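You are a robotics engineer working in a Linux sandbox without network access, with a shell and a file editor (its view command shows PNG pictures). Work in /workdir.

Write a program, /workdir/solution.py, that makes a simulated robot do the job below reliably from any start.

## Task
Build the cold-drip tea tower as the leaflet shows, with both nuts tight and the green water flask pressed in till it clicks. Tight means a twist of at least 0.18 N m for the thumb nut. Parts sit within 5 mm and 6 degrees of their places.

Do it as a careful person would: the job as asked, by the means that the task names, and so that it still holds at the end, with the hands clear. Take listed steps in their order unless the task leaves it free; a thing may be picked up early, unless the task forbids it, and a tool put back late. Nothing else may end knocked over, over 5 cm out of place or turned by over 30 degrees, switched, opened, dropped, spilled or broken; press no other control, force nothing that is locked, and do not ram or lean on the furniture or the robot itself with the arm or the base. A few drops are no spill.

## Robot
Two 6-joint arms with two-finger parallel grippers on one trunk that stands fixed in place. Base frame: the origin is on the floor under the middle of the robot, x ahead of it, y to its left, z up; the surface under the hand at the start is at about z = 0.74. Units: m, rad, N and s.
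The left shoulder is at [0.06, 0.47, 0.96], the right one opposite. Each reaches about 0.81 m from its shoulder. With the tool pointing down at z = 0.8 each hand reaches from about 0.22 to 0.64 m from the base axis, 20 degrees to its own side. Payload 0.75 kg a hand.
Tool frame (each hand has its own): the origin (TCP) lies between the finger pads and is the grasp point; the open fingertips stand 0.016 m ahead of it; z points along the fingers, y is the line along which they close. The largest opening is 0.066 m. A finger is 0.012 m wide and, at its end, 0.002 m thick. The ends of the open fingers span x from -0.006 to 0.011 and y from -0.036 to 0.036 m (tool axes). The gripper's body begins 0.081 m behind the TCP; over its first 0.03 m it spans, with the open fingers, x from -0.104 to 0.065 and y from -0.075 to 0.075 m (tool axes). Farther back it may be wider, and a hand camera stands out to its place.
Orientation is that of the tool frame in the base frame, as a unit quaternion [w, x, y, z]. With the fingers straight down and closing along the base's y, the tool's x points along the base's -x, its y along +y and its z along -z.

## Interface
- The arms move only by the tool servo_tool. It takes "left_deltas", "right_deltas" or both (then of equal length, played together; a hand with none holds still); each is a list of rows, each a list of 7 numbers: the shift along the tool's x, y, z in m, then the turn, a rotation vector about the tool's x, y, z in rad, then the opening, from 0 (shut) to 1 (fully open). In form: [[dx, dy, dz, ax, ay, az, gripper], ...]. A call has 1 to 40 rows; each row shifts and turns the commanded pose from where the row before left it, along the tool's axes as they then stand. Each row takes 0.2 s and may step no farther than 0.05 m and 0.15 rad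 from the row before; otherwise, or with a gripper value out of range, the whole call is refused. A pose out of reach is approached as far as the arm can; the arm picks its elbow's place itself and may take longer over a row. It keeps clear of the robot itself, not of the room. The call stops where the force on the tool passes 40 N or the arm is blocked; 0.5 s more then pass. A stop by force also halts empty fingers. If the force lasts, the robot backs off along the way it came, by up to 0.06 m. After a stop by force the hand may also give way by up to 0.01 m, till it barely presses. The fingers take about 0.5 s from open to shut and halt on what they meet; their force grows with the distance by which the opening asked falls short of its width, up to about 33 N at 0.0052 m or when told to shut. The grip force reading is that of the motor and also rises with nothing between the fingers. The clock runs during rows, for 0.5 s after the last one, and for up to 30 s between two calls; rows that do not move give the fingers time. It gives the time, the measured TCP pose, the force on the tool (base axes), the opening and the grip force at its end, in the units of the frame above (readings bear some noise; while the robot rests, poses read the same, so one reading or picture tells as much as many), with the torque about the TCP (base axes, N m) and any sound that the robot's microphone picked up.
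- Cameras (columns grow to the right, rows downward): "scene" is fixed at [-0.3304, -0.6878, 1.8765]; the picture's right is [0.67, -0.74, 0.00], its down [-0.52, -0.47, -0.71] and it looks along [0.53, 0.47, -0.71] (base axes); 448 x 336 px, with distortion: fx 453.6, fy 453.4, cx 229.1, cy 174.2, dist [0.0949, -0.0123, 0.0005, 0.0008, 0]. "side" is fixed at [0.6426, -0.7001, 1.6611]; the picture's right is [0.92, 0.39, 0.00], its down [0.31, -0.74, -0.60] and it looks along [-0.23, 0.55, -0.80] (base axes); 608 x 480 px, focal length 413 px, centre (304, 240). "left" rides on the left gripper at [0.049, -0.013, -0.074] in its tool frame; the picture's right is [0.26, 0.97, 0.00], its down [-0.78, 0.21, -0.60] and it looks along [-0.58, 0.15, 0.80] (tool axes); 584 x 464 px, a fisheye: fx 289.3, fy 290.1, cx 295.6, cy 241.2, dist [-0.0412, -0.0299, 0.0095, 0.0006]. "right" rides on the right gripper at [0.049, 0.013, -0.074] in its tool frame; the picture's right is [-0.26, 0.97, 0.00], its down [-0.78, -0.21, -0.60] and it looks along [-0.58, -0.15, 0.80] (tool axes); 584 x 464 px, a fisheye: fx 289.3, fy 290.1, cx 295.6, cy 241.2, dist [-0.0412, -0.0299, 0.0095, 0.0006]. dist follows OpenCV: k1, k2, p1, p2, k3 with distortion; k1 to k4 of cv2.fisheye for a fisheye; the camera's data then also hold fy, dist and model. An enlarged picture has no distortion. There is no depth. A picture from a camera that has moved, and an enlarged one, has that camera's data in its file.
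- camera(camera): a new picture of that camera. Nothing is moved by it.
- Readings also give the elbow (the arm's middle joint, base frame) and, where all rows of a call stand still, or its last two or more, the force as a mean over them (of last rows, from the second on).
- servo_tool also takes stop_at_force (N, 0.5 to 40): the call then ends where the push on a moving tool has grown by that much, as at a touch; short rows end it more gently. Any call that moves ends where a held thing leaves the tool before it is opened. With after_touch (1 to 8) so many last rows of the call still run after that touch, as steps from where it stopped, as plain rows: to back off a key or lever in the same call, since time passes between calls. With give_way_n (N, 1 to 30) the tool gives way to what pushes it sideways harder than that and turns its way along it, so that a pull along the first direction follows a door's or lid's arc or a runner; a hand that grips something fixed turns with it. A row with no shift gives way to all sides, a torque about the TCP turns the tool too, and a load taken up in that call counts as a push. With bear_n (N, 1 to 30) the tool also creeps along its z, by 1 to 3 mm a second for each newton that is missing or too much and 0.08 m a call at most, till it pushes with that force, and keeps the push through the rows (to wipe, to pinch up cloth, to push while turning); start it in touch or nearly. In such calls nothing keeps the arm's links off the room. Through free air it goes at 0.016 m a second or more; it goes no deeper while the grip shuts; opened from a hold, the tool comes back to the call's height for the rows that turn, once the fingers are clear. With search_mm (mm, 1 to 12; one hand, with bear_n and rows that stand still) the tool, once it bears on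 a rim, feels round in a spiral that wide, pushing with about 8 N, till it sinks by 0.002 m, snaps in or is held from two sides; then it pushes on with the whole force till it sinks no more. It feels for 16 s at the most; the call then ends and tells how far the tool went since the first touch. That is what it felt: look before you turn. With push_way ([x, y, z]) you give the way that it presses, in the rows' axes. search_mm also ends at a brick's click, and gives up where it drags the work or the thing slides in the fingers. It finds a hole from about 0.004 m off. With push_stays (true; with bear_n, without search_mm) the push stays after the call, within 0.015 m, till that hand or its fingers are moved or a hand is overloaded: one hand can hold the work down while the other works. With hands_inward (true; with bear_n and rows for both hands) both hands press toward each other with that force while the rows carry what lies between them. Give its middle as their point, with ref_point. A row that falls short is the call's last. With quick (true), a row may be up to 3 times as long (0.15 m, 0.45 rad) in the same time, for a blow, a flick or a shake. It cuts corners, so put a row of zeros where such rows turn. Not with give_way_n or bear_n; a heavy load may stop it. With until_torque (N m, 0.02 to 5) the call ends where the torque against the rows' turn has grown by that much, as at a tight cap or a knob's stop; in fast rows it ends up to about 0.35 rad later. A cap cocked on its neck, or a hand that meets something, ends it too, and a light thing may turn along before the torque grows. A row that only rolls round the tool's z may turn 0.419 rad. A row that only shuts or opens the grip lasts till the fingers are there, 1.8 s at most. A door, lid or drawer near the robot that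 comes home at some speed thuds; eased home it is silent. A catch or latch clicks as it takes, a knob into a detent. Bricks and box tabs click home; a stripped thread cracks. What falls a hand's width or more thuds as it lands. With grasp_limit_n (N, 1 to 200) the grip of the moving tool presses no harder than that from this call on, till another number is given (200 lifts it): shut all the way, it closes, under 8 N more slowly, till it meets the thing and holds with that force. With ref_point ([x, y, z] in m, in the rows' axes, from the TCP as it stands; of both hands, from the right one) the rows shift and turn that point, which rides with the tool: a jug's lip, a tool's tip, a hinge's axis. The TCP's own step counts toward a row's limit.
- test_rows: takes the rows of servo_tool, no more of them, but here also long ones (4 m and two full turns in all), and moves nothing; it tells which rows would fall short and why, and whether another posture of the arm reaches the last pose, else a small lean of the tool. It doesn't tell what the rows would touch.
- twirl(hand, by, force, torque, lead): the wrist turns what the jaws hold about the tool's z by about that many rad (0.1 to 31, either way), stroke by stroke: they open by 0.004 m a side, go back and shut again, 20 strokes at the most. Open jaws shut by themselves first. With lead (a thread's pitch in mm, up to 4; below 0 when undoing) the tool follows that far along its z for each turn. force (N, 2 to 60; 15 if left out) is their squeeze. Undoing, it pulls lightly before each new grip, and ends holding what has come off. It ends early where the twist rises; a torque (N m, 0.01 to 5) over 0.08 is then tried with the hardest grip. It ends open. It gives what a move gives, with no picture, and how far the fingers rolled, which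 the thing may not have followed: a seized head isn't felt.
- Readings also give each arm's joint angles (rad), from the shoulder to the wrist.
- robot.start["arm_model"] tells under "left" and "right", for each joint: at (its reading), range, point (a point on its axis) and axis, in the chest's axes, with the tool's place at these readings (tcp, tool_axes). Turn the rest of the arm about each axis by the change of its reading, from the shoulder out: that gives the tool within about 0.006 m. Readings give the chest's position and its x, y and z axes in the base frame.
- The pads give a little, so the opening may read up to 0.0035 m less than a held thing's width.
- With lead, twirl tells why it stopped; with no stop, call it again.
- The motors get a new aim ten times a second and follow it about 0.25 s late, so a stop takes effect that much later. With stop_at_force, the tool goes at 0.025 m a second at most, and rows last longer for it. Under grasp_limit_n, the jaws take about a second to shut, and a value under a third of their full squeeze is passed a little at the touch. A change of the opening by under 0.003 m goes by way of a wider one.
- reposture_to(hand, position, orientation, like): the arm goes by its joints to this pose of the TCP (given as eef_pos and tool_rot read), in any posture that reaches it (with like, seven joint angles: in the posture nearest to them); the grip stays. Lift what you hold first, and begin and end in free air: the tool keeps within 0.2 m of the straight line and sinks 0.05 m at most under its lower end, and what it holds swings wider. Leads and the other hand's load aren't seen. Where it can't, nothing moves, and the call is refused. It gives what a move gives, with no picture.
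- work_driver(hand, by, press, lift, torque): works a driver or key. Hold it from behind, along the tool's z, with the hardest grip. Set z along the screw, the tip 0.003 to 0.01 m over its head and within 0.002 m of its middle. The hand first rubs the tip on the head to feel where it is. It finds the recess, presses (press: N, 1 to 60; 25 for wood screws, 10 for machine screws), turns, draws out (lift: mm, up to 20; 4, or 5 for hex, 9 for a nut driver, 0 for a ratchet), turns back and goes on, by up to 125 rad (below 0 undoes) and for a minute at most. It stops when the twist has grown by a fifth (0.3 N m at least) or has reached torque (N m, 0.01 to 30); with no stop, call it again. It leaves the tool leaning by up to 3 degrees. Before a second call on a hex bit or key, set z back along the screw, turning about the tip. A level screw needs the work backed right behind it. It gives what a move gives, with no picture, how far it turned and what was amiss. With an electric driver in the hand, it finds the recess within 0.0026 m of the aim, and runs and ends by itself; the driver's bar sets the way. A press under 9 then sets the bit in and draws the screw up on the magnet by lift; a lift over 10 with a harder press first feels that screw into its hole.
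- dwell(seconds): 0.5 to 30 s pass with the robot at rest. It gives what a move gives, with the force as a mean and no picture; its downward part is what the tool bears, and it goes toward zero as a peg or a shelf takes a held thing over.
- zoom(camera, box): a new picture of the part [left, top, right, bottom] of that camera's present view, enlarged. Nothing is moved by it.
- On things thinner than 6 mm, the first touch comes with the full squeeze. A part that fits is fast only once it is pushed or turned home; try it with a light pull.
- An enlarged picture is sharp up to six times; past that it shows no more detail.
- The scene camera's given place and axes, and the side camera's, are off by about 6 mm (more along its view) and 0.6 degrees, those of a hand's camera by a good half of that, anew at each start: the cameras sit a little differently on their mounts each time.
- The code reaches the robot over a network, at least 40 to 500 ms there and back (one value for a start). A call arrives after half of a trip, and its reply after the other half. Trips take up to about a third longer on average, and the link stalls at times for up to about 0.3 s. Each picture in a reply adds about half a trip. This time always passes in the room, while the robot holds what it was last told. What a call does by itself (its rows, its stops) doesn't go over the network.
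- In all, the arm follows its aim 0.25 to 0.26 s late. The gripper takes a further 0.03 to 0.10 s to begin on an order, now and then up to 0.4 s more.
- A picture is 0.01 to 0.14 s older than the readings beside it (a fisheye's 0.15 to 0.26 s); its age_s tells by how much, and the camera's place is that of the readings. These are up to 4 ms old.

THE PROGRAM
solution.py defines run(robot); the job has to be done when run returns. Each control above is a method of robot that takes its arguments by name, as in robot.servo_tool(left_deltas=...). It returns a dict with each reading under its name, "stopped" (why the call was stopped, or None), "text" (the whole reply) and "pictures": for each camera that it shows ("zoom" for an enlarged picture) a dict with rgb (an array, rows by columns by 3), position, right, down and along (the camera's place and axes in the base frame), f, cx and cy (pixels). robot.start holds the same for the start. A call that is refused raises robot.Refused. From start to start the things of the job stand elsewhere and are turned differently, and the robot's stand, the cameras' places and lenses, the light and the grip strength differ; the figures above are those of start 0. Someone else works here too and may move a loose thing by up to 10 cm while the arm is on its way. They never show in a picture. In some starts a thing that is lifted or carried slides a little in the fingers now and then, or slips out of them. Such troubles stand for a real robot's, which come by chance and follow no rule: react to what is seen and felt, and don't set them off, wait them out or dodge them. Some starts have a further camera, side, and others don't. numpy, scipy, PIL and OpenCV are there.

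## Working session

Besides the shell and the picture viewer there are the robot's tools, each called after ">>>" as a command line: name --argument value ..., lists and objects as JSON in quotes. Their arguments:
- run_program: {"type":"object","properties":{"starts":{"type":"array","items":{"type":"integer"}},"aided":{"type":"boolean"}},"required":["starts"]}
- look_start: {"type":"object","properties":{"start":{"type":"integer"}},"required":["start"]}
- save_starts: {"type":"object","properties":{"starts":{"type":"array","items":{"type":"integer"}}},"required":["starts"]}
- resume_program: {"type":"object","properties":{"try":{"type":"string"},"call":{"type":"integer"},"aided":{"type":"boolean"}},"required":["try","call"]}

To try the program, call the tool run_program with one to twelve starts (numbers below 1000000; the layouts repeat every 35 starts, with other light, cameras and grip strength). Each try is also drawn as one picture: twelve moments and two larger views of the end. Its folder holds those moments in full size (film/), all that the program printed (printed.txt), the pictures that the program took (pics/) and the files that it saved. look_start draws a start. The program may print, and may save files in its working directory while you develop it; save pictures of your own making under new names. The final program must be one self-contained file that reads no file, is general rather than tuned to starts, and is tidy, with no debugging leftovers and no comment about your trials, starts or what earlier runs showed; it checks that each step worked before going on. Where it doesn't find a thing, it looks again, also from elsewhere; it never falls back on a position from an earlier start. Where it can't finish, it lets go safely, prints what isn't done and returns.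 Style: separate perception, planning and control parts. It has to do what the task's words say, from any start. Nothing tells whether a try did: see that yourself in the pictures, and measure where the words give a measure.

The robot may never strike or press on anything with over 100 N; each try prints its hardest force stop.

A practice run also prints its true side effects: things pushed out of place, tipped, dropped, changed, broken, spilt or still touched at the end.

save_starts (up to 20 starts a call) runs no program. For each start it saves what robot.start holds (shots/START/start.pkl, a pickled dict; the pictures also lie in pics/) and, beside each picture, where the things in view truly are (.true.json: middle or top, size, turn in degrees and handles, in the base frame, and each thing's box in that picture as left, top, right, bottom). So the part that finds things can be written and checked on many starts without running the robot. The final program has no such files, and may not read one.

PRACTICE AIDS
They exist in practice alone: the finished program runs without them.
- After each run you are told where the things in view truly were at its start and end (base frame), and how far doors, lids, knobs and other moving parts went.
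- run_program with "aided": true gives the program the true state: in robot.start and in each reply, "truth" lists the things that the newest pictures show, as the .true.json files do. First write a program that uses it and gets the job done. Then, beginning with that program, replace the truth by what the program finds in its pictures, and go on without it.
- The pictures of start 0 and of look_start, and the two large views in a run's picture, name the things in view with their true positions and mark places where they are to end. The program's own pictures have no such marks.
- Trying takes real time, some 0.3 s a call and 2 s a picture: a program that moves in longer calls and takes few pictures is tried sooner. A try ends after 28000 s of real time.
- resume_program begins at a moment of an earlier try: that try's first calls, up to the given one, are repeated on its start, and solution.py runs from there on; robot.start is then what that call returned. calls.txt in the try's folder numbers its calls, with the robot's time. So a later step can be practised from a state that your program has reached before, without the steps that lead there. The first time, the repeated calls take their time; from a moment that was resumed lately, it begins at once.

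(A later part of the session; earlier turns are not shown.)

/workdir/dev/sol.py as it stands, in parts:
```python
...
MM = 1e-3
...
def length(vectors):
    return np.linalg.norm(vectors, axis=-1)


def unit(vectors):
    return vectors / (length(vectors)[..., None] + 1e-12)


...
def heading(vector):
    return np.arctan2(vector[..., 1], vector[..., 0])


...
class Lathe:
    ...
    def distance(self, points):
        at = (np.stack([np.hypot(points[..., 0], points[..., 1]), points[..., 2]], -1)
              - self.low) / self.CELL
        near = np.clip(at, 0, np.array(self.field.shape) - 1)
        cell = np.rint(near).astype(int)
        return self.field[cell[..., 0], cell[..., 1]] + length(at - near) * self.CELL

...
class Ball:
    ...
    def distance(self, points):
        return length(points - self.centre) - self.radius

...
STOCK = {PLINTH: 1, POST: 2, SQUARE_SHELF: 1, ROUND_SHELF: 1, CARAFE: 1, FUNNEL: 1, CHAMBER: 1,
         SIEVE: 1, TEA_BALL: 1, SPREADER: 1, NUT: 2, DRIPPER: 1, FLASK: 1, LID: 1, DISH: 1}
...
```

```bash
cd /workdir; cat src/40_scene.py; sed -n '/^class Overview/,/^class Fit/p' src/35_edges.py
```

```text
# ======================================================================================
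# Perception: what stands where
# ======================================================================================

TABLE_AREA = np.array([[0.2, -0.72], [0.9, 0.66]])
WORK_AREA = np.array([[0.2, -0.58], [0.75, 0.58]])
ON_TABLE = spread_of(10 * MM, 0.1 * MM, 0.001, 0.2)
FALLEN = spread_of(10 * MM, 2 * MM, 0.05, 0.2)
SLID = spread_of(2 * MM, 0.001 * MM, 1e-5, 0.02)
ON_TOWER = spread_of(1 * MM, 0.5 * MM, 0.006, 0.01)
IN_HAND = spread_of(3 * MM, 3 * MM, 0.04, 0.03)
CAMERA_PLAY = spread_of(1 * MM, 1 * MM, 0.003, 0.003)
SHOWS_FROM_AFAR, SHOWS = 0.33, 0.45


def play_of(views):
    return {view.station: CAMERA_PLAY for view in views}


def end_play(views):
    for view in views:
        view.station.update()


def best_views(thing, views, count):
    def worth(view):
        shown = len(view.tones_of(carry(thing.frame, thing.solid.skin)))
        return shown / length(view.eye - thing.middle)
    return [view for view in sorted(views, key=worth)[-count:] if worth(view) > 0]


def holds_tea(sieve, view):
    """Whether, seen from above, the sieve is much darker inside than on its steel rim."""
    rim, inside = (view.tones_of(carry(sieve.frame, circle(r * MM, z * MM, 2 * MM)[0]))[:, 2]
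                   for r, z in ((23, 58), (4, 20)))
    return len(rim) > 0 and len(inside) > 0 and np.median(rim) - np.median(inside) > 0.4


def swivelled(thing, angle):
    """A thing like this one, turned on the spot."""
    return Thing(thing.kind, pose(thing.middle, about_z(angle)) @ pose(-thing.middle) @ thing.frame)


def gap_between(first, second):
    return second.distance(carry(first.frame, first.solid.skin)).min()


def overlap(first, second):
    """Whether two things reach into each other by more than a rough guess may be off."""
    def depth(a, b):
        return -b.solid.hull.distance(carry(inverse(b.frame) @ a.frame, [*a.solid.skin, a.solid.middle])).min()

    return (length(first.middle - second.middle) < first.solid.reach + second.solid.reach
            and max(depth(first, second), depth(second, first)) > 3.5 * MM)


class Scene:
    """The parts found so far, the mat on which they lie, and the leaflet, which is in the arms' way.

    `built` gives the pose in which each part of the tower belongs, the plinth first.
    """

    def __init__(self, chains):
        self.calibration = Calibration(chains)
        self.things, self.built, self.mat = [], {}, None
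        self.furniture = [Placed(PLATFORM, pose()), *(Placed(SHOULDER, pose(chain.shoulder)) for chain in chains),
                          Placed(box((200, 1000), (-800, 800), (700, 840)), pose())]

    def all_of(self, kind):
        return [thing for thing in self.things if thing.kind is kind]

    def missing(self):
        return [kind for kind, count in STOCK.items() for _ in range(count - len(self.all_of(kind)))]

    def loose(self, *kinds):
        return [thing for thing in self.things if thing.kind in kinds and thing not in self.built]

    def on_mat(self, thing, margin=0.0):
        return self.mat.distance(carry(thing.frame, thing.solid.skin)).max() < -margin

    def forget(self, thing):
        self.things.remove(thing)
        self.built.pop(thing, None)

    def straighten(self):
        """Takes the tower, which sways a little under a hand, to stand straight again."""
        for thing, frame in self.built.items():
            thing.frame = frame

    def take_stock(self, views):
        """Calibrates the arms and finds the parts, both from the same views."""
        self.calibration.solve(views)
        for _ in range(2):
            if self.missing() and self.search(views, *TABLE_AREA):
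                spreads = dict.fromkeys(self.things, ON_TABLE)
                Fit(self.things, views, self.things, spreads, self.calibration).solve(2 * MM)
        self.furniture[-1] = self._leaflet(self.calibration.landmarks)
        self.mat = Overview(views, *WORK_AREA).mat()

    def search(self, views, low, high, fallen=False):
        """Looks for the missing parts in an area of the table; returns those it finds."""
        overview, found = Overview(views, low, high), []
        scores = {guess: score for kind in dict.fromkeys(self.missing())
                  for rest in (kind.rests if fallen else [kind.rest])
                  for score, guess in overview.candidates(kind, rest, 3 * STOCK[kind])
                  if score > (0.1 if fallen else 0.15)}
        guesses = sorted(scores, key=scores.get, reverse=True)
        while guesses := [guess for guess in guesses if guess.kind in self.missing()
                          and not any(overlap(guess, other) for other in self.things)]:
            rivals = [guess for guess in guesses if guess is guesses[0]
                      or fallen and guess.kind is guesses[0].kind and overlap(guess, guesses[0])]
            rivals += [swivelled(rival, k * np.pi / 4) for rival in rivals for k in range(1, 8)
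                       if rival.kind is NUT and abs(rival.frame[2, 2]) < 0.9]
            shares = [self.refit(rival, best_views(rival, views, 6)) for rival in rivals]
            if max(shares) > (SHOWS_FROM_AFAR if scores[guesses[0]] > 0.15 else SHOWS):
                found.append(rivals[np.argmax(shares)])
                self.things.append(found[-1])
            guesses = [guess for guess in guesses if guess not in rivals]
        return found

    def review(self, views, low, high):
        """Looks in an area of the table for the missing parts, and for those that have moved."""
        near = [thing for thing in self.loose(*STOCK) if (low < thing.middle[:2]).all() and (thing.middle[:2] < high).all()]
        unseen = [thing for thing in near if not self.confirm(thing, best_views(thing, views, 6))]
        for thing in unseen:
            self.forget(thing)
        self.search(views, low, high, fallen=True)
        for thing in unseen:
            if thing.kind in self.missing() and not any(overlap(thing, other) for other in self.things):
                self.things.append(thing)

    def refit(self, thing, views):
        """Measures a loose part anew; tells how well it shows."""
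        laid_out = np.allclose(thing.frame[2], raised(thing.kind.rest, TABLE_Z)[2], atol=0.003)
        spread, before = ON_TABLE if laid_out else FALLEN, thing.frame
        Fit([thing], views, self.things, {thing: spread}).solve(2.5 * MM, 1 * MM)
        share = Fit([thing], views, self.things, {thing: spread, **play_of(views)}).solve(1 * MM).support(thing)
        thing.spin_like(before)
        self.find_knob(thing, views)
        end_play(views)
        return share

    def find_knob(self, thing, views, most=np.pi):
        """Turns the dripper, which is round but for its dark knob, till that fits the pictures."""
        def evidence(angle):
            frame = spun(thing.frame, angle)
            outlines = outlines_of([Thing(KNOB, frame)], views, [Thing(DRIPPER, frame), *others])
            return 3 * np.cos(angle) + sum(
                (outline.support() - 0.4) @ (0.5 + 2 * outline.tangents[:, 1] ** 2)
                + np.tanh(outline.darkness() - 0.2).sum() for outline in outlines)

        if thing.kind is DRIPPER:
            others, best = [other for other in self.things if other is not thing], 0
            for angles in (np.arange(-most, most, 0.03), np.linspace(-0.02, 0.02, 5)):
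                best = max(best + angles, key=evidence)
            thing.frame = spun(thing.frame, best)

    def confirm(self, thing, views):
        """Tells whether a loose part is about where it was; if so, it is measured anew."""
        before = thing.frame
        if self.refit(thing, views) < SHOWS:
            thing.frame = before
        return thing.frame is not before

    def follow_tower(self, views):
        """Measures anew where the tower stands, for it slides when it is pushed."""
        self.straighten()
        tower = list(self.built)
        spreads = {tower[0]: SLID, **play_of(views)}
        Fit(tower, views, self.things, spreads, stacked=True).solve(2.5 * MM, 0.7 * MM)
        self.built = {thing: thing.frame for thing in tower}
        end_play(views)

    def measure_at_tower(self, thing, views, pivot):
        """Measures a part at the tower against what is built; tells how well it shows."""
        whole = [view for view in views if view.fisheye is not None]
        self.follow_tower(whole)
        self.track(thing, whole, pivot)
        others = [other for other in self.built if other is not thing]
        spreads = {thing: IN_HAND, **dict.fromkeys(others[1:], ON_TOWER), **play_of(views)}
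        share = Fit([thing] + others, views, self.things, spreads).solve(1.5 * MM).support(thing)
        thing.face(pivot[:3, 1])
        self.find_knob(thing, views, 0.6)
        return share

    def track(self, thing, views, pivot):
        """Finds a part again that may have slid or swung about the y axis of `pivot`."""
        expected, best = thing.frame, (-1, None)
        swing = min(8 * MM / length(carry(expected, thing.solid.skin) - pivot[:3, 3]).max(), 0.15)
        droops = np.outer([0, 1, -1, 2, -2, 3, -3], [0, 0, 0, 0, swing, 0])
        slides = np.random.default_rng(0).normal(0, [5 * MM, MM, 5 * MM, swing / 3, swing, swing / 3], (24, 6))
        for attempt, slip in enumerate([*droops, *slides]):
            origin = best[1] if attempt >= len(droops) and attempt % 2 else expected
            thing.frame = pivot @ nudged(pose(), slip) @ inverse(pivot) @ origin
            Fit([thing], views, self.things, {thing: 2 * IN_HAND}).solve(3 * MM, 1 * MM)
            fit = Fit([thing], views, self.things, {thing: IN_HAND, **play_of(views)}).solve(0.8 * MM, 0.5 * MM)
            best = max(best, (fit.support(thing), thing.frame), key=lambda found: found[0])
            end_play(views)
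            if best[0] > 0.75 - 0.009 * attempt:
                break
        thing.frame = best[1]
        thing.face(pivot[:3, 1])

    @staticmethod
    def _leaflet(landmarks):
        """A block behind the leaning plane on which most of the high landmarks lie."""
        points = landmarks[(np.abs(landmarks - [0.8, 0.1, 0.92]) < [0.25, 0.6, 0.13]).all(1)]
        if len(points) < 20:
            return Placed(box((680, 1000), (-150, 500), (740, 1040)), pose())
        trios = points[np.random.default_rng(0).integers(len(points), size=(200, 3))]
        normals = unit(np.cross(trios[:, 1] - trios[:, 0], trios[:, 2] - trios[:, 0]))
        close = np.abs(((points - trios[:, :1]) * normals[:, None]).sum(2)) < 4 * MM
        points = points[close[(close.sum(1) * (length(normals) > 0.9)).argmax()]]
        normal = np.linalg.svd(points - points.mean(0), full_matrices=False)[2][2]
        normal *= np.sign(normal[0])
        across = unit(np.cross(UP, normal))
        frame = pose(points.mean(0), np.c_[normal, across, np.cross(normal, across)])
        local = within(frame, points) / MM
        return Placed(box((-2, 150), (local[:, 1].min() - 25, local[:, 1].max() + 25),
                          (-300, local[:, 2].max() + 25)), frame)


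class Overview:
    """The table from above, as several views agree on it at each height."""

    CELL, LAYER, COARSE = 1.5 * MM, 3 * MM, 8
    STEP = np.float32(1 / 100)

    def __init__(self, views, low, high):
        self.low = np.array(low, float)
        self.blocks = np.ceil(np.subtract(high, low) / self.CELL / self.COARSE).astype(int)
        self.views, self.layers = views, {}
        self.mat_tones = {view: self._mat_tone(view) for view in views}

    @staticmethod
    def _mat_tone(view):
        spots = np.mgrid[0.28:0.7:0.01, -0.55:0.5:0.01, TABLE_Z:1].reshape(3, -1).T
        tones = view.tones_of(spots)
        return np.float32(np.median(tones, 0) if len(tones) > 20 else view.usual_tone)

    def layer(self, index):
        """The edges (as doubled directions) and the tint that the views show on one level, in STEPs."""
        if index not in self.layers:
            cells = (np.indices(self.blocks).transpose(1, 2, 0) + 0.5) * self.COARSE - 0.5
            spots = np.dstack([self.low + cells * self.CELL,
                               np.full(self.blocks, TABLE_Z + index * self.LAYER)])
            total = np.zeros((*self.blocks * self.COARSE, 6), np.float32)
            for view in self.views:
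                self._add_view(total, view, spots)
            total /= (total[..., 5:] + 0.05) * self.STEP
            planes = cv2.GaussianBlur(total[..., :2], (0, 0), 0.7).reshape(-1, 2), tint_of(total[..., 2:5])
            self.layers[index] = [np.int8(plane.round().clip(-127, 127)) for plane in planes]
        return self.layers[index]

    def _add_view(self, total, view, spots):
        sight, pixels, n = view.eye - spots, view.project(spots), self.COARSE
        worth = np.clip(0.3 * sight[..., 2] / length(sight) ** 2, 0, 1) ** 2
        j, i, wide, high = cv2.boundingRect(np.uint8(view.shows(pixels, -10) & (worth > 0.03)))
        if not wide:
            return
        fine = cv2.resize(np.float32(np.dstack([pixels, worth])[i:i + high, j:j + wide]), None, fx=n, fy=n)
        flat = view.tones_at(fine[..., :2])
        free = cv2.remap(view.free, fine[..., :2], None, cv2.INTER_NEAREST)
        weight = fine[..., 2] * cv2.erode(free, np.ones((3, 3)))
        dx, dy = (cv2.Sobel(flat, -1, *order, scale=1 / 8) for order in ((0, 1), (1, 0)))
        xx, yy, xy = (cv2.transform(a * b, np.ones((1, 3))) for a, b in ((dx, dx), (dy, dy), (dx, dy)))
        scale = weight / (cv2.dilate(xx + yy, np.ones((3, 3))) + 0.025 ** 2)
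        total[i * n:(i + high) * n, j * n:(j + wide) * n] += cv2.merge(
            [(xx - yy) * scale, 2 * xy * scale]
            + [(plane - tone) * weight for plane, tone in zip(cv2.split(flat), self.mat_tones[view])] + [weight])

    def mat(self):
        """The room above the largest plain area."""
        plain = length(self.STEP * self.layer(0)[1][..., :2]) < 0.16
        _, labels, sizes, _ = cv2.connectedComponentsWithStats(cv2.erode(np.uint8(plain), np.ones((7, 7))))
        cells = np.argwhere(labels == 1 + sizes[1:, cv2.CC_STAT_AREA].argmax())
        corners = (self.low + cells[ConvexHull(cells).vertices] * self.CELL) / MM
        return Hull([(x, y, z) for x, y in corners for z in (0, 2000)])

    def candidates(self, kind, rest, count):
        """The likeliest places of a part that lies on the table as `rest` has it, with scores.

        A guess is a cell and a turn. Coarse guesses are sifted by tint, then by edges too;
        the best of them are refined.
        """
        period = kind.period if abs(rest[2, 2]) > 0.99 else 2 * np.pi
        yaws = np.linspace(0, period, int(period * kind.shape.reach / (3 * MM)) + 1, endpoint=False)
        body, shape = Thing(kind, rest), (*self.blocks * self.COARSE, len(yaws))
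        top = self._top_of(body)
        likeness = {index: tint_likeness(kind, self.STEP * self.layer(index)[1]) for index in set(self._levels(top))}
        near = cv2.blur(np.float32(np.max(list(likeness.values()), 0)), (35, 35))[::3, ::3]
        cells = np.argwhere(near >= min(0.06 + kind.shape.reach, near.max())) * 3
        guesses = np.vstack([np.c_[cells, np.full(len(cells), k)] for k in range(0, len(yaws), 2)])
        guesses = guesses[np.argsort(-self._tint_score(guesses, yaws, top[::4], likeness))[:80000]]

        def judged(guesses):
            return (self._edge_score(guesses, yaws, body)
                    * (0.15 + self._tint_score(guesses, yaws, top, likeness)))

        guesses = guesses[np.argsort(-judged(guesses))[:2000]]
        around = np.argwhere(np.ones((3, 3, min(3, len(yaws))))) - 1
        guesses = (guesses[:, None] + around).reshape(-1, 3) % shape
        score = judged(guesses)
        found = []
        for _ in range(count):
            best = guesses[score.argmax()]
            place = pose([*self.low + best[:2] * self.CELL, TABLE_Z], about_z(yaws[best[2]]))
            found.append((score.max(), Thing(kind, place @ rest)))
            score[length(guesses[:, :2] - best[:2]) * self.CELL < 24 * MM] = -1
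        return found

    @staticmethod
    def _top_of(body):
        """Some points of a body that show from above."""
        skin = carry(body.frame, body.solid.skin)
        low, high = skin.min(0), skin.max(0)
        columns = np.mgrid[low[0]:high[0]:11j, low[1]:high[1]:9j, high[2]:0:-MM]
        columns = columns.reshape(3, 99, -1).transpose(1, 2, 0)
        depth = body.distance(columns)
        solid = depth.min(1) < -0.7 * MM
        return columns[solid, (depth[solid] < 0).argmax(1)]

    def _levels(self, points):
        return np.rint(points[:, 2] / self.LAYER).astype(int)

    def _cells(self, guesses, yaws, point):
        """Flat indices of the cells on which each guess puts a point of the part."""
        turned, width = complex(*point[:2]) * np.exp(1j * yaws) / self.CELL, self.blocks[1] * self.COARSE
        shifts = (np.rint(turned.real) * width + np.rint(turned.imag)).astype(int)
        return guesses[:, 0] * width + guesses[:, 1] + shifts[guesses[:, 2]]

    def _tint_score(self, guesses, yaws, points, likeness):
        return sum(likeness[level].take(self._cells(guesses, yaws, point), mode="clip")
                   for point, level in zip(points, self._levels(points))) / len(points)

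    def _edge_score(self, guesses, yaws, body):
        points, tangents = body.edges(np.array([1e-3, 0, 5]), max(body.solid.reach / 14, 3 * MM))
        flat = np.abs(tangents[:, 2]) < 0.5
        total = 0
        for point, tangent, level in zip(points[flat], tangents[flat], self._levels(points[flat])):
            edges = np.float32(self.layer(level)[0].take(self._cells(guesses, yaws, point), 0, mode="clip"))
            total -= (edges.view(np.complex64)[:, 0] * np.exp(-2j * (heading(tangent) + yaws))[guesses[:, 2]]).real
        return self.STEP * total / flat.sum()


def tint_likeness(kind, tint):
    spread = np.r_[0.04 + 0.25 * np.abs(kind.tint[:2]) + 0.05 * length(kind.tint[:2]), 0.35]
    return np.exp((tint - np.float32(kind.tint)) ** 2 @ np.float32(-0.5 / spread ** 2))
```

```bash
cd /workdir; cp -r src /tmp/src_031; cat dev/ed.py; cat dev/research.py; ./lg 031_start147 1440 | grep -vE "nudge|travel|repos|lower|gap" | tail -42 | cut -c1-170; ./lg 031_start140 1290 | grep -vE "nudge|travel|repos|lower|gap" | tail -30| cut -c1-170
```

```text
def sub(path, old, new, count=1):
    import glob
    path=glob.glob(f'/workdir/src/{path}*')[0] if path.isdigit() else path
    s=open(path).read(); assert s.count(old)>=1, (path, old); assert count!=1 or s.count(old)==1, ('many',path,old)
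    open(path,'w').write(s.replace(old,new))
def between(path, start, end, new):
    "replaces from start up to (not including) end; end None = end of file"
    import glob
    path=glob.glob(f'/workdir/src/{path}*')[0] if path.isdigit() else path
    s=open(path).read(); assert s.count(start)==1,(start,s.count(start)); i=s.index(start); j=len(s) if end is None else s.index(end,i+1)
    open(path,'w').write(s[:i]+new+s[j:])
"replays a search: RUN CALL KINDWORD"
from hooks import *
import glob
def go(run,call,word):
    d,job,V=load(f'runs/{run}/m/{int(call):04d}_search.pkl');sc=job.scene
    T=d['truth'];T=T['things'] if isinstance(T,dict) else T
    print(run,[(x['centre'],x['yaw'],x['tilt']) for x in T if word in x['name']])
    k=[k for k in STOCK if word in k.name][0];ov=Overview(V,*d['args'])
    for r in k.rests:
        for s,t in ov.candidates(k,r,1):
            m=t.middle;sh=sc.refit(t,best_views(t,V,6));print(f'  rest {np.degrees(np.arccos(r[2,2])):.0f} score {s:.2f} share {sh:.2f}',m*1e3,t.middle*1e3,f'{np.degrees(np.arccos(t.frame[2,2]*.99999)):.0f}')
if __name__=='__main__':
    for a in sys.argv[1:]: go(*a.split(','))
1819 3040 search []
1819 3040 CHECKPOINT STEP green water flask real 4984 cpu 501 04:31
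1857 3115 confirm lid True 0.77 [0.4 -0.6 -0 0 -0 0] [317 -450.4 753.3]
1857 3115 confirm dish True 0.55 [-0.3 0.5 -0 -0.4 0 0] [353.8 -224.4 746.1]
1857 3115 search [('flask', array([493.5, -594.5, 771.1]), 88)]
1857 3115 plan fit flask r c0.1 t-1 at [473 -592 781] q[-0.3 0.6 1.7 0 0.8 -0.1] > r c0.3 t-90 at [515 -147 1085] q[0.9 0.4 1.6 -1.8 1.2 -1.1]
1859 3126 confirm flask False 0.32 [0 0 0 0 0 0] [493.5 -594.5 771.1]
1859 3126 SETBACK make the green water flask is no longer where it was
1871 3156 confirm lid True 0.72 [-0.4 0.8 -0 -0.1 -0.1 -0] [316.6 -449.6 753.3]
1871 3156 search []
1871 3156 CHECKPOINT STEP green water flask real 5122 cpu 511 04:34
1913 3244 confirm lid True 0.73 [0.3 -1 0 0 -0 0] [316.9 -450.6 753.3]
1913 3244 confirm dish True 0.47 [0.1 -0.2 0 -0.2 0 0] [354 -224.5 746.1]
1913 3244 search [('flask', array([494.5, -592.7, 771.8]), 90)]
1913 3244 plan fit flask r c0.1 t0 at [474 -587 781] q[-0.3 0.6 1.7 0 0.8 0] > r c0.3 t-90 at [515 -147 1085] q[0.9 0.4 1.6 -1.8 1.2 -1.1]
1915 3254 confirm flask False 0.32 [0 0 0 0 0 0] [494.5 -592.7 771.8]
1915 3254 SETBACK make the green water flask is no longer where it was
1927 3284 confirm lid True 0.72 [-0 0.8 -0 -0 -0 -0] [316.8 -449.8 753.3]
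1927 3284 search []
1927 3284 CHECKPOINT STEP green water flask real 5300 cpu 521 04:37
1967 3363 confirm lid True 0.66 [0.6 -0.4 0 -0 0 -0] [317.4 -450.2 753.3]
1967 3363 confirm dish True 0.47 [0.1 0.6 0 -0.3 0.1 -0] [354.1 -223.9 746.1]
1967 3363 search []
2009 3442 confirm lid True 0.74 [-0.3 -0.2 -0 0.1 -0 0] [317.1 -450.4 753.3]
2009 3442 confirm dish True 0.50 [0 -0.2 -0 -0.5 0.1 0] [354.1 -224.1 746.1]
2009 3442 search [('flask', array([493.4, -594.4, 770.3]), 89)]
2009 3442 plan fit flask r c0.1 t-0 at [473 -592 779] q[-0.3 0.6 1.7 0 0.8 -0.2] > r c0.3 t-90 at [515 -147 1085] q[0.9 0.4 1.6 -1.8 1.2 -1.1]
2011 3452 confirm flask False 0.29 [0 0 0 0 0 0] [493.4 -594.4 770.3]
2011 3452 SETBACK make the green water flask is no longer where it was
2023 3482 confirm lid True 0.72 [-0.6 0.8 0 -0 -0.1 -0] [316.6 -449.6 753.3]
2023 3482 search []
2023 3482 CHECKPOINT STEP green water flask real 5454 cpu 539 04:39
2063 3563 confirm lid True 0.71 [0.5 -1.1 -0 -0 -0 -0] [317.1 -450.7 753.3]
2063 3563 confirm dish True 0.49 [0 -0.8 0 0.2 0.1 -0] [354.1 -224.9 746.2]
2063 3563 search []
2101 3641 confirm lid True 0.72 [-0.3 0.5 -0 0.1 -0.1 0] [316.9 -450.1 753.3]
2101 3641 confirm dish True 0.49 [-0.3 0.7 0 -0.1 0.1 -0] [353.8 -224.3 746.2]
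2101 3641 search [('flask', array([475.4, -605.3, 772.2]), 91)]
2101 3641 plan fit flask r c0.1 t-42 at [482 -574 776] q[0 0.7 1.7 -0.8 1.1 -0.8] > r c0.2 t50 at [522 -153 1096] q[0.4 0.3 1.3 0.7 0.9 -0.9]
2103 3653 confirm flask False 0.39 [0 0 0 0 0 0] [475.4 -605.3 772.2]
2103 3653 SETBACK make the green water flask is no longer where it was
2107 3661 CHECKPOINT END real 5583 cpu 555 04:41
1391 2048 confirm dish True 0.58 [0.3 0.4 -0 -0 0.4 -0] [308.6 -126.3 746.1]
1391 2048 search []
1429 2129 confirm lid True 0.73 [-0.3 0.4 -0.1 -0 -0.1 -0] [363.1 -302.5 753.2]
1429 2129 confirm dish True 0.52 [-0.1 -0.3 0 0.1 0.2 -0] [308.5 -126.6 746.1]
1429 2129 search [('flask', array([471.9, -508.9, 769.5]), 99)]
1429 2129 plan fit flask r c0.1 t-29 at [491 -533 772] q[-0.3 0.9 1.3 0.3 1.4 0.5] > r c0.3 t70 at [478 -58 1093] q[0.5 0.4 1.3 1.3 1.1 -1.5]
1431 2144 confirm flask False 0.37 [0 0 0 0 0 0] [471.9 -508.9 769.5]
1431 2144 SETBACK make the green water flask is no longer where it was
1443 2169 confirm lid True 0.72 [0.1 -0.8 -0 -0 0 0] [363.2 -303.3 753.2]
1443 2169 search []
1443 2169 CHECKPOINT STEP green water flask real 4062 cpu 254 04:15
1479 2246 confirm lid True 0.76 [0.2 1 -0 0 -0.1 -0] [363.4 -302.3 753.2]
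1479 2246 confirm dish True 0.49 [0.1 0.2 0 -0 0.2 0] [308.6 -126.3 746.1]
1479 2246 search [('flask', array([474.7, -535.4, 766.6]), 93)]
1479 2246 plan fit flask r c0.1 t-24 at [498 -515 772] q[0 0.8 1.4 -0.2 1.3 -0.5] > r c0.3 t70 at [478 -58 1093] q[0.5 0.4 1.3 1.3 1.1 -1.5]
1481 2258 confirm flask False 0.23 [0 0 0 0 0 0] [474.7 -535.4 766.6]
1481 2258 SETBACK make the green water flask is no longer where it was
1493 2283 confirm lid True 0.68 [-0.6 0.1 -0 -0 -0 -0] [362.8 -302.3 753.2]
1493 2283 search []
1493 2283 CHECKPOINT STEP green water flask real 4152 cpu 267 04:17
1525 2351 confirm lid True 0.72 [0.4 -0.4 -0 0 -0.1 0] [363.2 -302.6 753.1]
1525 2351 confirm dish True 0.53 [-0.2 0.6 0 -0.4 0.2 0] [308.4 -125.7 746.1]
1525 2351 search []
1559 2426 confirm lid True 0.72 [0.1 -0.3 -0.1 -0 -0 -0] [363.3 -302.9 753.1]
1559 2426 confirm dish True 0.57 [0.1 0.4 -0 -0.3 0.3 0] [308.5 -125.3 746.1]
1559 2426 search []
1593 2500 confirm lid True 0.71 [0.1 0.3 -0.1 -0.1 0 -0] [363.5 -302.7 753]
1593 2500 confirm dish True 0.60 [0.3 0.6 -0 -0.5 0.3 0] [308.8 -124.7 746]
1593 2500 search []
1595 2513 CHECKPOINT END real 4353 cpu 300 04:20
```

```bash
cd /workdir; ls runs/031_start147/m | tail -22 | tr '\n' ' '; ls runs/031_start140/m | tail -16 | tr '\n' ' '; cat dev/show.py; ./p dev/research.py 031_start147,1913,flask 031_start140,1429,flask
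```

```text
1695_search.pkl 1697_confirm_flask.pkl 1709_search.pkl 1751_search.pkl 1753_confirm_flask.pkl 1765_search.pkl 1805_search.pkl 1807_confirm_flask.pkl 1819_search.pkl 1857_search.pkl 1859_confirm_flask.pkl 1871_search.pkl 1913_search.pkl 1915_confirm_flask.pkl 1927_search.pkl 1967_search.pkl 2009_search.pkl 2011_confirm_flask.pkl 2023_search.pkl 2063_search.pkl 2101_search.pkl 2103_confirm_flask.pkl 1309_tower_dripper.pkl 1328_tower_dripper.pkl 1336_tower_dripper.pkl 1338_confirm_flask.pkl 1360_search.pkl 1391_search.pkl 1429_search.pkl 1431_confirm_flask.pkl 1443_search.pkl 1479_search.pkl 1481_confirm_flask.pkl 1493_confirm_lid.pkl 1493_search.pkl 1525_search.pkl 1559_search.pkl 1593_search.pkl "show.py run call [call..]: refits and draws recorded measurements"
from hooks import *
import glob
def refit(path):
    d,job,views=load(path);sc=job.scene
    if 'tower' in path: th=sc.things[d['thing']];r=sc.measure_at_tower(th,views,*d.get('args',()),**d.get('kw',{}));show=list(dict.fromkeys([th]+list(sc.built)))
    else:
        th=Thing({k.name:k for k in STOCK}[d['thing'][0]],d['thing'][1]);sc.things=[t for t in sc.things if not(t.kind is th.kind and np.allclose(t.frame,th.frame))];r=sc.confirm(th,views);show=[th]+sc.things
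    return d,job,views,th,r,show
if __name__=='__main__':
  ims=[];lab=[];raw='raw' in sys.argv;size=600 if 'big' in sys.argv else 460
  for c in [a for a in sys.argv[2:] if a.isdigit()]:
    path=glob.glob(f'/workdir/runs/{sys.argv[1]}/m/{int(c):04d}*')[0]
    d,job,views,th,r,show=refit(path)
    if len(views)==3 and 'all' not in sys.argv: views=views[::2]
    if 'zoom' in sys.argv: views=views[-1:]
    for v in views: ims.append(draw.overlay(v,show,job.scene.things,None if 'full' in sys.argv else carry(th.frame,th.solid.skin),size,30,raw));lab.append(f'{c} {short(th)} {float(r):.2f}')
  util.sheet(ims,min(len(ims),3 if size==600 else 4),labels=lab)
031_start147 [([0.503, -0.595, 0.773], -168.0, 64)]
  rest 0 score 0.14 share 0.28 [ 497.  -595.5  784. ] [ 498.4 -595.7  784. ] 0
  rest 90 score 0.25 share 0.34 [ 494.  -592.5  770. ] [ 494.5 -592.8  771.7] 90
  rest 180 score 0.14 share 0.23 [ 497. -588.  784.] [ 497.6 -587.3  782.7] 177
031_start140 [([0.474, -0.507, 0.773], 86.0, 64)]
  rest 0 score 0.18 share 0.31 [ 476.  -508.5  784. ] [ 476.6 -507.8  784. ] 0
  rest 90 score 0.34 share 0.45 [ 473. -510.  770.] [ 471.9 -508.8  769.7] 100
  rest 180 score 0.17 share 0.31 [ 473. -507.  784.] [ 471.5 -507.6  785.1] 177
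```

```bash
cd /workdir; cat > /tmp/r.py <<'E'
from hooks import *
for k in STOCK:
    if len(k.rests)==1: continue
    section = np.mgrid[-0.04:0:0.5 * MM, 0:1, 0:0.1:0.5 * MM].reshape(3, -1).T
    section = section[k.shape.distance(section) <= 0][:, ::2]
    zc=np.average(section[:, 1], weights=section[:, 0]);H=section[:,1].max()
    outline = np.vstack([section, section * [-1, 1]])
    c = outline[ConvexHull(outline).vertices];d=np.roll(c,-1,0);s=unit(d-c)
    out=[]
    for a,b,u in zip(c,d,s):
        if u[1]>1e-3 and length(b-a)>4*MM: out.append(f'{np.degrees(heading(u)):.0f}:({a@u/u[1]*1e3:.0f},{b@u/u[1]*1e3:.0f})')
    print(k.name,f'H {H*1e3:.0f} zc {zc*1e3:.0f}',[int(np.degrees(np.arccos(r[2,2]))) for r in k.rests],out)
E
./q /tmp/r.py; sed -n '/def righting/,/def aside/p' src/50_plan.py; grep -n "leans\|\.rests" src/*.py
```

```text
glass carafe H 85 zc 34 [0, 90, 180] ['90:(2,52)', '99:(47,81)']
china funnel H 20 zc 9 [0, 180] ['49:(17,32)', '90:(8,20)']
leaf chamber H 75 zc 32 [0, 90, 180] ['55:(12,33)', '90:(14,75)']
sieve H 58 zc 32 [0, 83, 180] ['84:(4,51)', '90:(48,57)']
drip spreader H 17 zc 8 [0, 180] ['34:(24,45)', '90:(7,17)']
thumb nut H 24 zc 11 [0, 90, 130, 180] ['90:(0,16)', '130:(6,17)']
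brass dripper H 40 zc 23 [0, 55, 90, 180] ['56:(7,33)', '90:(18,40)']
green water flask H 88 zc 43 [0, 90, 180] ['64:(7,44)', '90:(30,88)']
walnut lid H 27 zc 8 [0, 146, 180] ['49:(20,34)', '147:(-33,14)']
tiny dish H 12 zc 4 [0, 180] ['52:(15,31)']
    def righting(self, thing):
        """A move that sets a fallen part down as nearly upright as the hand can turn it; None if there is none."""
        options = self.options(thing, thing.frame, choices=grasps_all_round(thing.kind)).values()
        takes = [take for stances in options if (take := self.roomy(thing, stances))]
        places = [spot[:3, 3] for spot in self.roomy_spots(thing)
                  if self.scene.on_mat(Thing(thing.kind, spot), 45 * MM)]

        def laying(take, tilt):
            laid = resting(thing.solid, about_y(tilt) @ about_z(np.pi / 2 - heading(take.grasp.frame[:3, 1])))
            parts = [pose(place, about_z(heading(place - self.chains[take.side].shoulder) + yaw)) @ laid
                     for place in [place for place in places if place[1] * SIDES[take.side] > 0][:20]
                     for yaw in np.arange(8) * np.pi / 4]
            put = self.roomy(thing, self.stances(take.side, take.grasp, np.reshape(parts, (-1, 4, 4)), 70 * MM)[:8])
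            return put and Move(take.cost + put.cost + laid[2, 3] / (4 * MM), "set down", thing, take, put)

        moves = (cheapest(laying(take, tilt) for take in takes for tilt in {lean, -lean}) for lean in thing.kind.leans)
        return cheapest(itertools.islice(filter(None, moves), 2))

    def tow(self, thing):
        """A move that draws a shelf into reach by one of its holes; None if there is none."""
        wrists = np.array([carry(grasp.frame, -UP * HAND_LENGTH) for grasp in GRASPS[thing.kind]])
        shoulders = [chain.shoulder for chain in self.chains.values()]

        def stretch_to(frame):
            return cdist(carry(frame, np.vstack([wrists, wrists * [-1, 1, 1]])), shoulders).min()

        def room_at(frame):
            return min(gap_between(Thing(thing.kind, frame), other) for other in self.obstacles(thing))

        ends, least = [], min(12 * MM, room_at(thing.frame))
        homeward = heading(min(shoulders - thing.middle, key=length))
        for hole, azimuth in itertools.product(thing.solid.holes, homeward + np.radians(range(-50, 51, 10))):
            hook = np.r_[hole.centre, 8 * MM if hole.half[0] > 10 * MM else 11 * MM]
            for count, frame in enumerate(towed(thing.frame, hook, about_z(azimuth)[:, 0] * 10 * MM, 24)):
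                if room_at(frame) < least:
                    break
                if count % 2 and stretch_to(frame) < stretch_to(thing.frame) - 20 * MM:
                    ends.append((40 * max(stretch_to(frame), 0.52) + count / 20 + 3 * MM / hole.half[0],
                                 carry(thing.frame, hook), carry(frame, hook), frame))
        for _, start, end, frame in sorted(ends, key=lambda end: end[0]):
            if take := self.hooking(thing, start, end):
                grasp = take.grasp._replace(frame=inverse(frame) @ pose(end) @ take.grasp.frame)
                return Move(0, "tow", thing, take, take._replace(part=frame, grasp=grasp))
        return None

    def hooking(self, thing, start, end):
        """A stance in which the shut fingers can go from one point to another; None if there is none."""
        track = np.array([pose(point + UP * up) for point in np.linspace(start, end, 6) for up in (0, 40 * MM)])
        for side, chain in self.chains.items():
            choices = [(strain(postures).max() + self.failures[side, id(hook)], hook, flipped, postures)
                       for hook in HOOKS for flipped in (False, True)
                       for postures in [chain.joints(track @ hook.frame, flipped)]]
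            clearance = Clearance(chain, 0, self.obstacles(thing))
            for cost, hook, flipped, postures in sorted(choices, key=lambda choice: choice[0]):
                if cost < np.inf and all(clearance.at(q) > 2.5 * MM for q in postures):
                    return Stance(cost, side, hook, track[0], flipped, 40 * MM, 0.0)
        return None

    def free_spots(self, thing, width=0.3):
        """Poses on the table, clear of everything, where a part may be set down for a while."""
        kind, random = thing.kind, np.random.default_rng(0)
        guesses = random.uniform([0.27, -width, -np.pi], [0.56, width, np.pi], (2500 if kind.period else 400, 3))
        obstacles, count = self.obstacles(thing), 0
        for x, y, yaw in guesses[np.argsort(length(np.abs(guesses[:, :2]) - [0.35, width - 0.3]))]:
            spot = Thing(kind, pose((x, y, TABLE_Z), about_z(yaw)) @ kind.rest)
            if (count < 150 and self.scene.on_mat(spot)
                    and all(gap_between(spot, other) > 20 * MM for other in obstacles)):
                count += 1
                yield spot.frame

    def viewpoint(self, side, gap, spots, obstacles, azimuths, slope, subjects=()):
        """The cost and the posture of a good view of the spots; no posture if there is none.

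        The camera should look along one of the azimuths, and down at about that slope. The arm
        keeps clear of the obstacles, which may also hide the spots, and of the subjects.
        """
        chain, middle, random = self.chains[side], spots.mean(0), np.random.default_rng(1)
        nearest = 0.15 + 0.8 * length(spots - middle).max()
        low, high = [-np.pi, slope - 0.4, nearest, -np.pi, -0.3], [np.pi, slope + 0.5, nearest + 0.2, np.pi, 0.4]
        guesses = random.uniform(low, high, (4000, 5))
        angles = np.c_[guesses[:, 0], np.pi / 2 + guesses[:, 1], guesses[:, 3]]
        looks = Rotation.from_euler("ZYZ", angles)
        cameras = np.tile(pose(), (len(guesses), 1, 1))
        cameras[:, :3, 3] = middle - looks.apply(UP) * guesses[:, 2:3]
        cameras[:, :3, :3] = (looks * Rotation.from_euler("X", -guesses[:, 4:])).as_matrix()
        postures = chain.joints(cameras @ inverse(chain.eye()))
        cost = strain(postures) + 8 * (guesses[:, 2] - nearest) + 2 * (guesses[:, 1] - slope) ** 2
        cost += 2.5 * (1 - np.cos(guesses[:, :1] - azimuths).max(1))
        clearance, best = Clearance(chain, gap, [*obstacles, *subjects]), (np.inf, None)
        for k in np.argsort(cost)[:250]:
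            if cost[k] >= best[0]:
                break
            if clearance.at(postures[k]) >= 25 * MM:
                hidden = unit(within(cameras[k], spots))[:, 2] < 0.75
                for screen in obstacles + arm_pieces(chain, postures[k], gap)[:2]:
                    hidden |= screen.hides(spots, cameras[k, :3, 3], 0)
                if cost[k] + 4 * hidden.mean() < best[0]:
                    best = cost[k] + 4 * hidden.mean(), postures[k]
        return best


src/20_parts.py:84:    def leans(self):
src/20_parts.py:86:        tilts = [np.arccos(rest[2, 2]) for rest in self.rests if rest[2, 2] > -0.1]
src/40_scene.py:104:                  for rest in (kind.rests if fallen else [kind.rest])
src/50_plan.py:476:        moves = (cheapest(laying(take, tilt) for take in takes for tilt in {lean, -lean}) for lean in thing.kind.leans)
```

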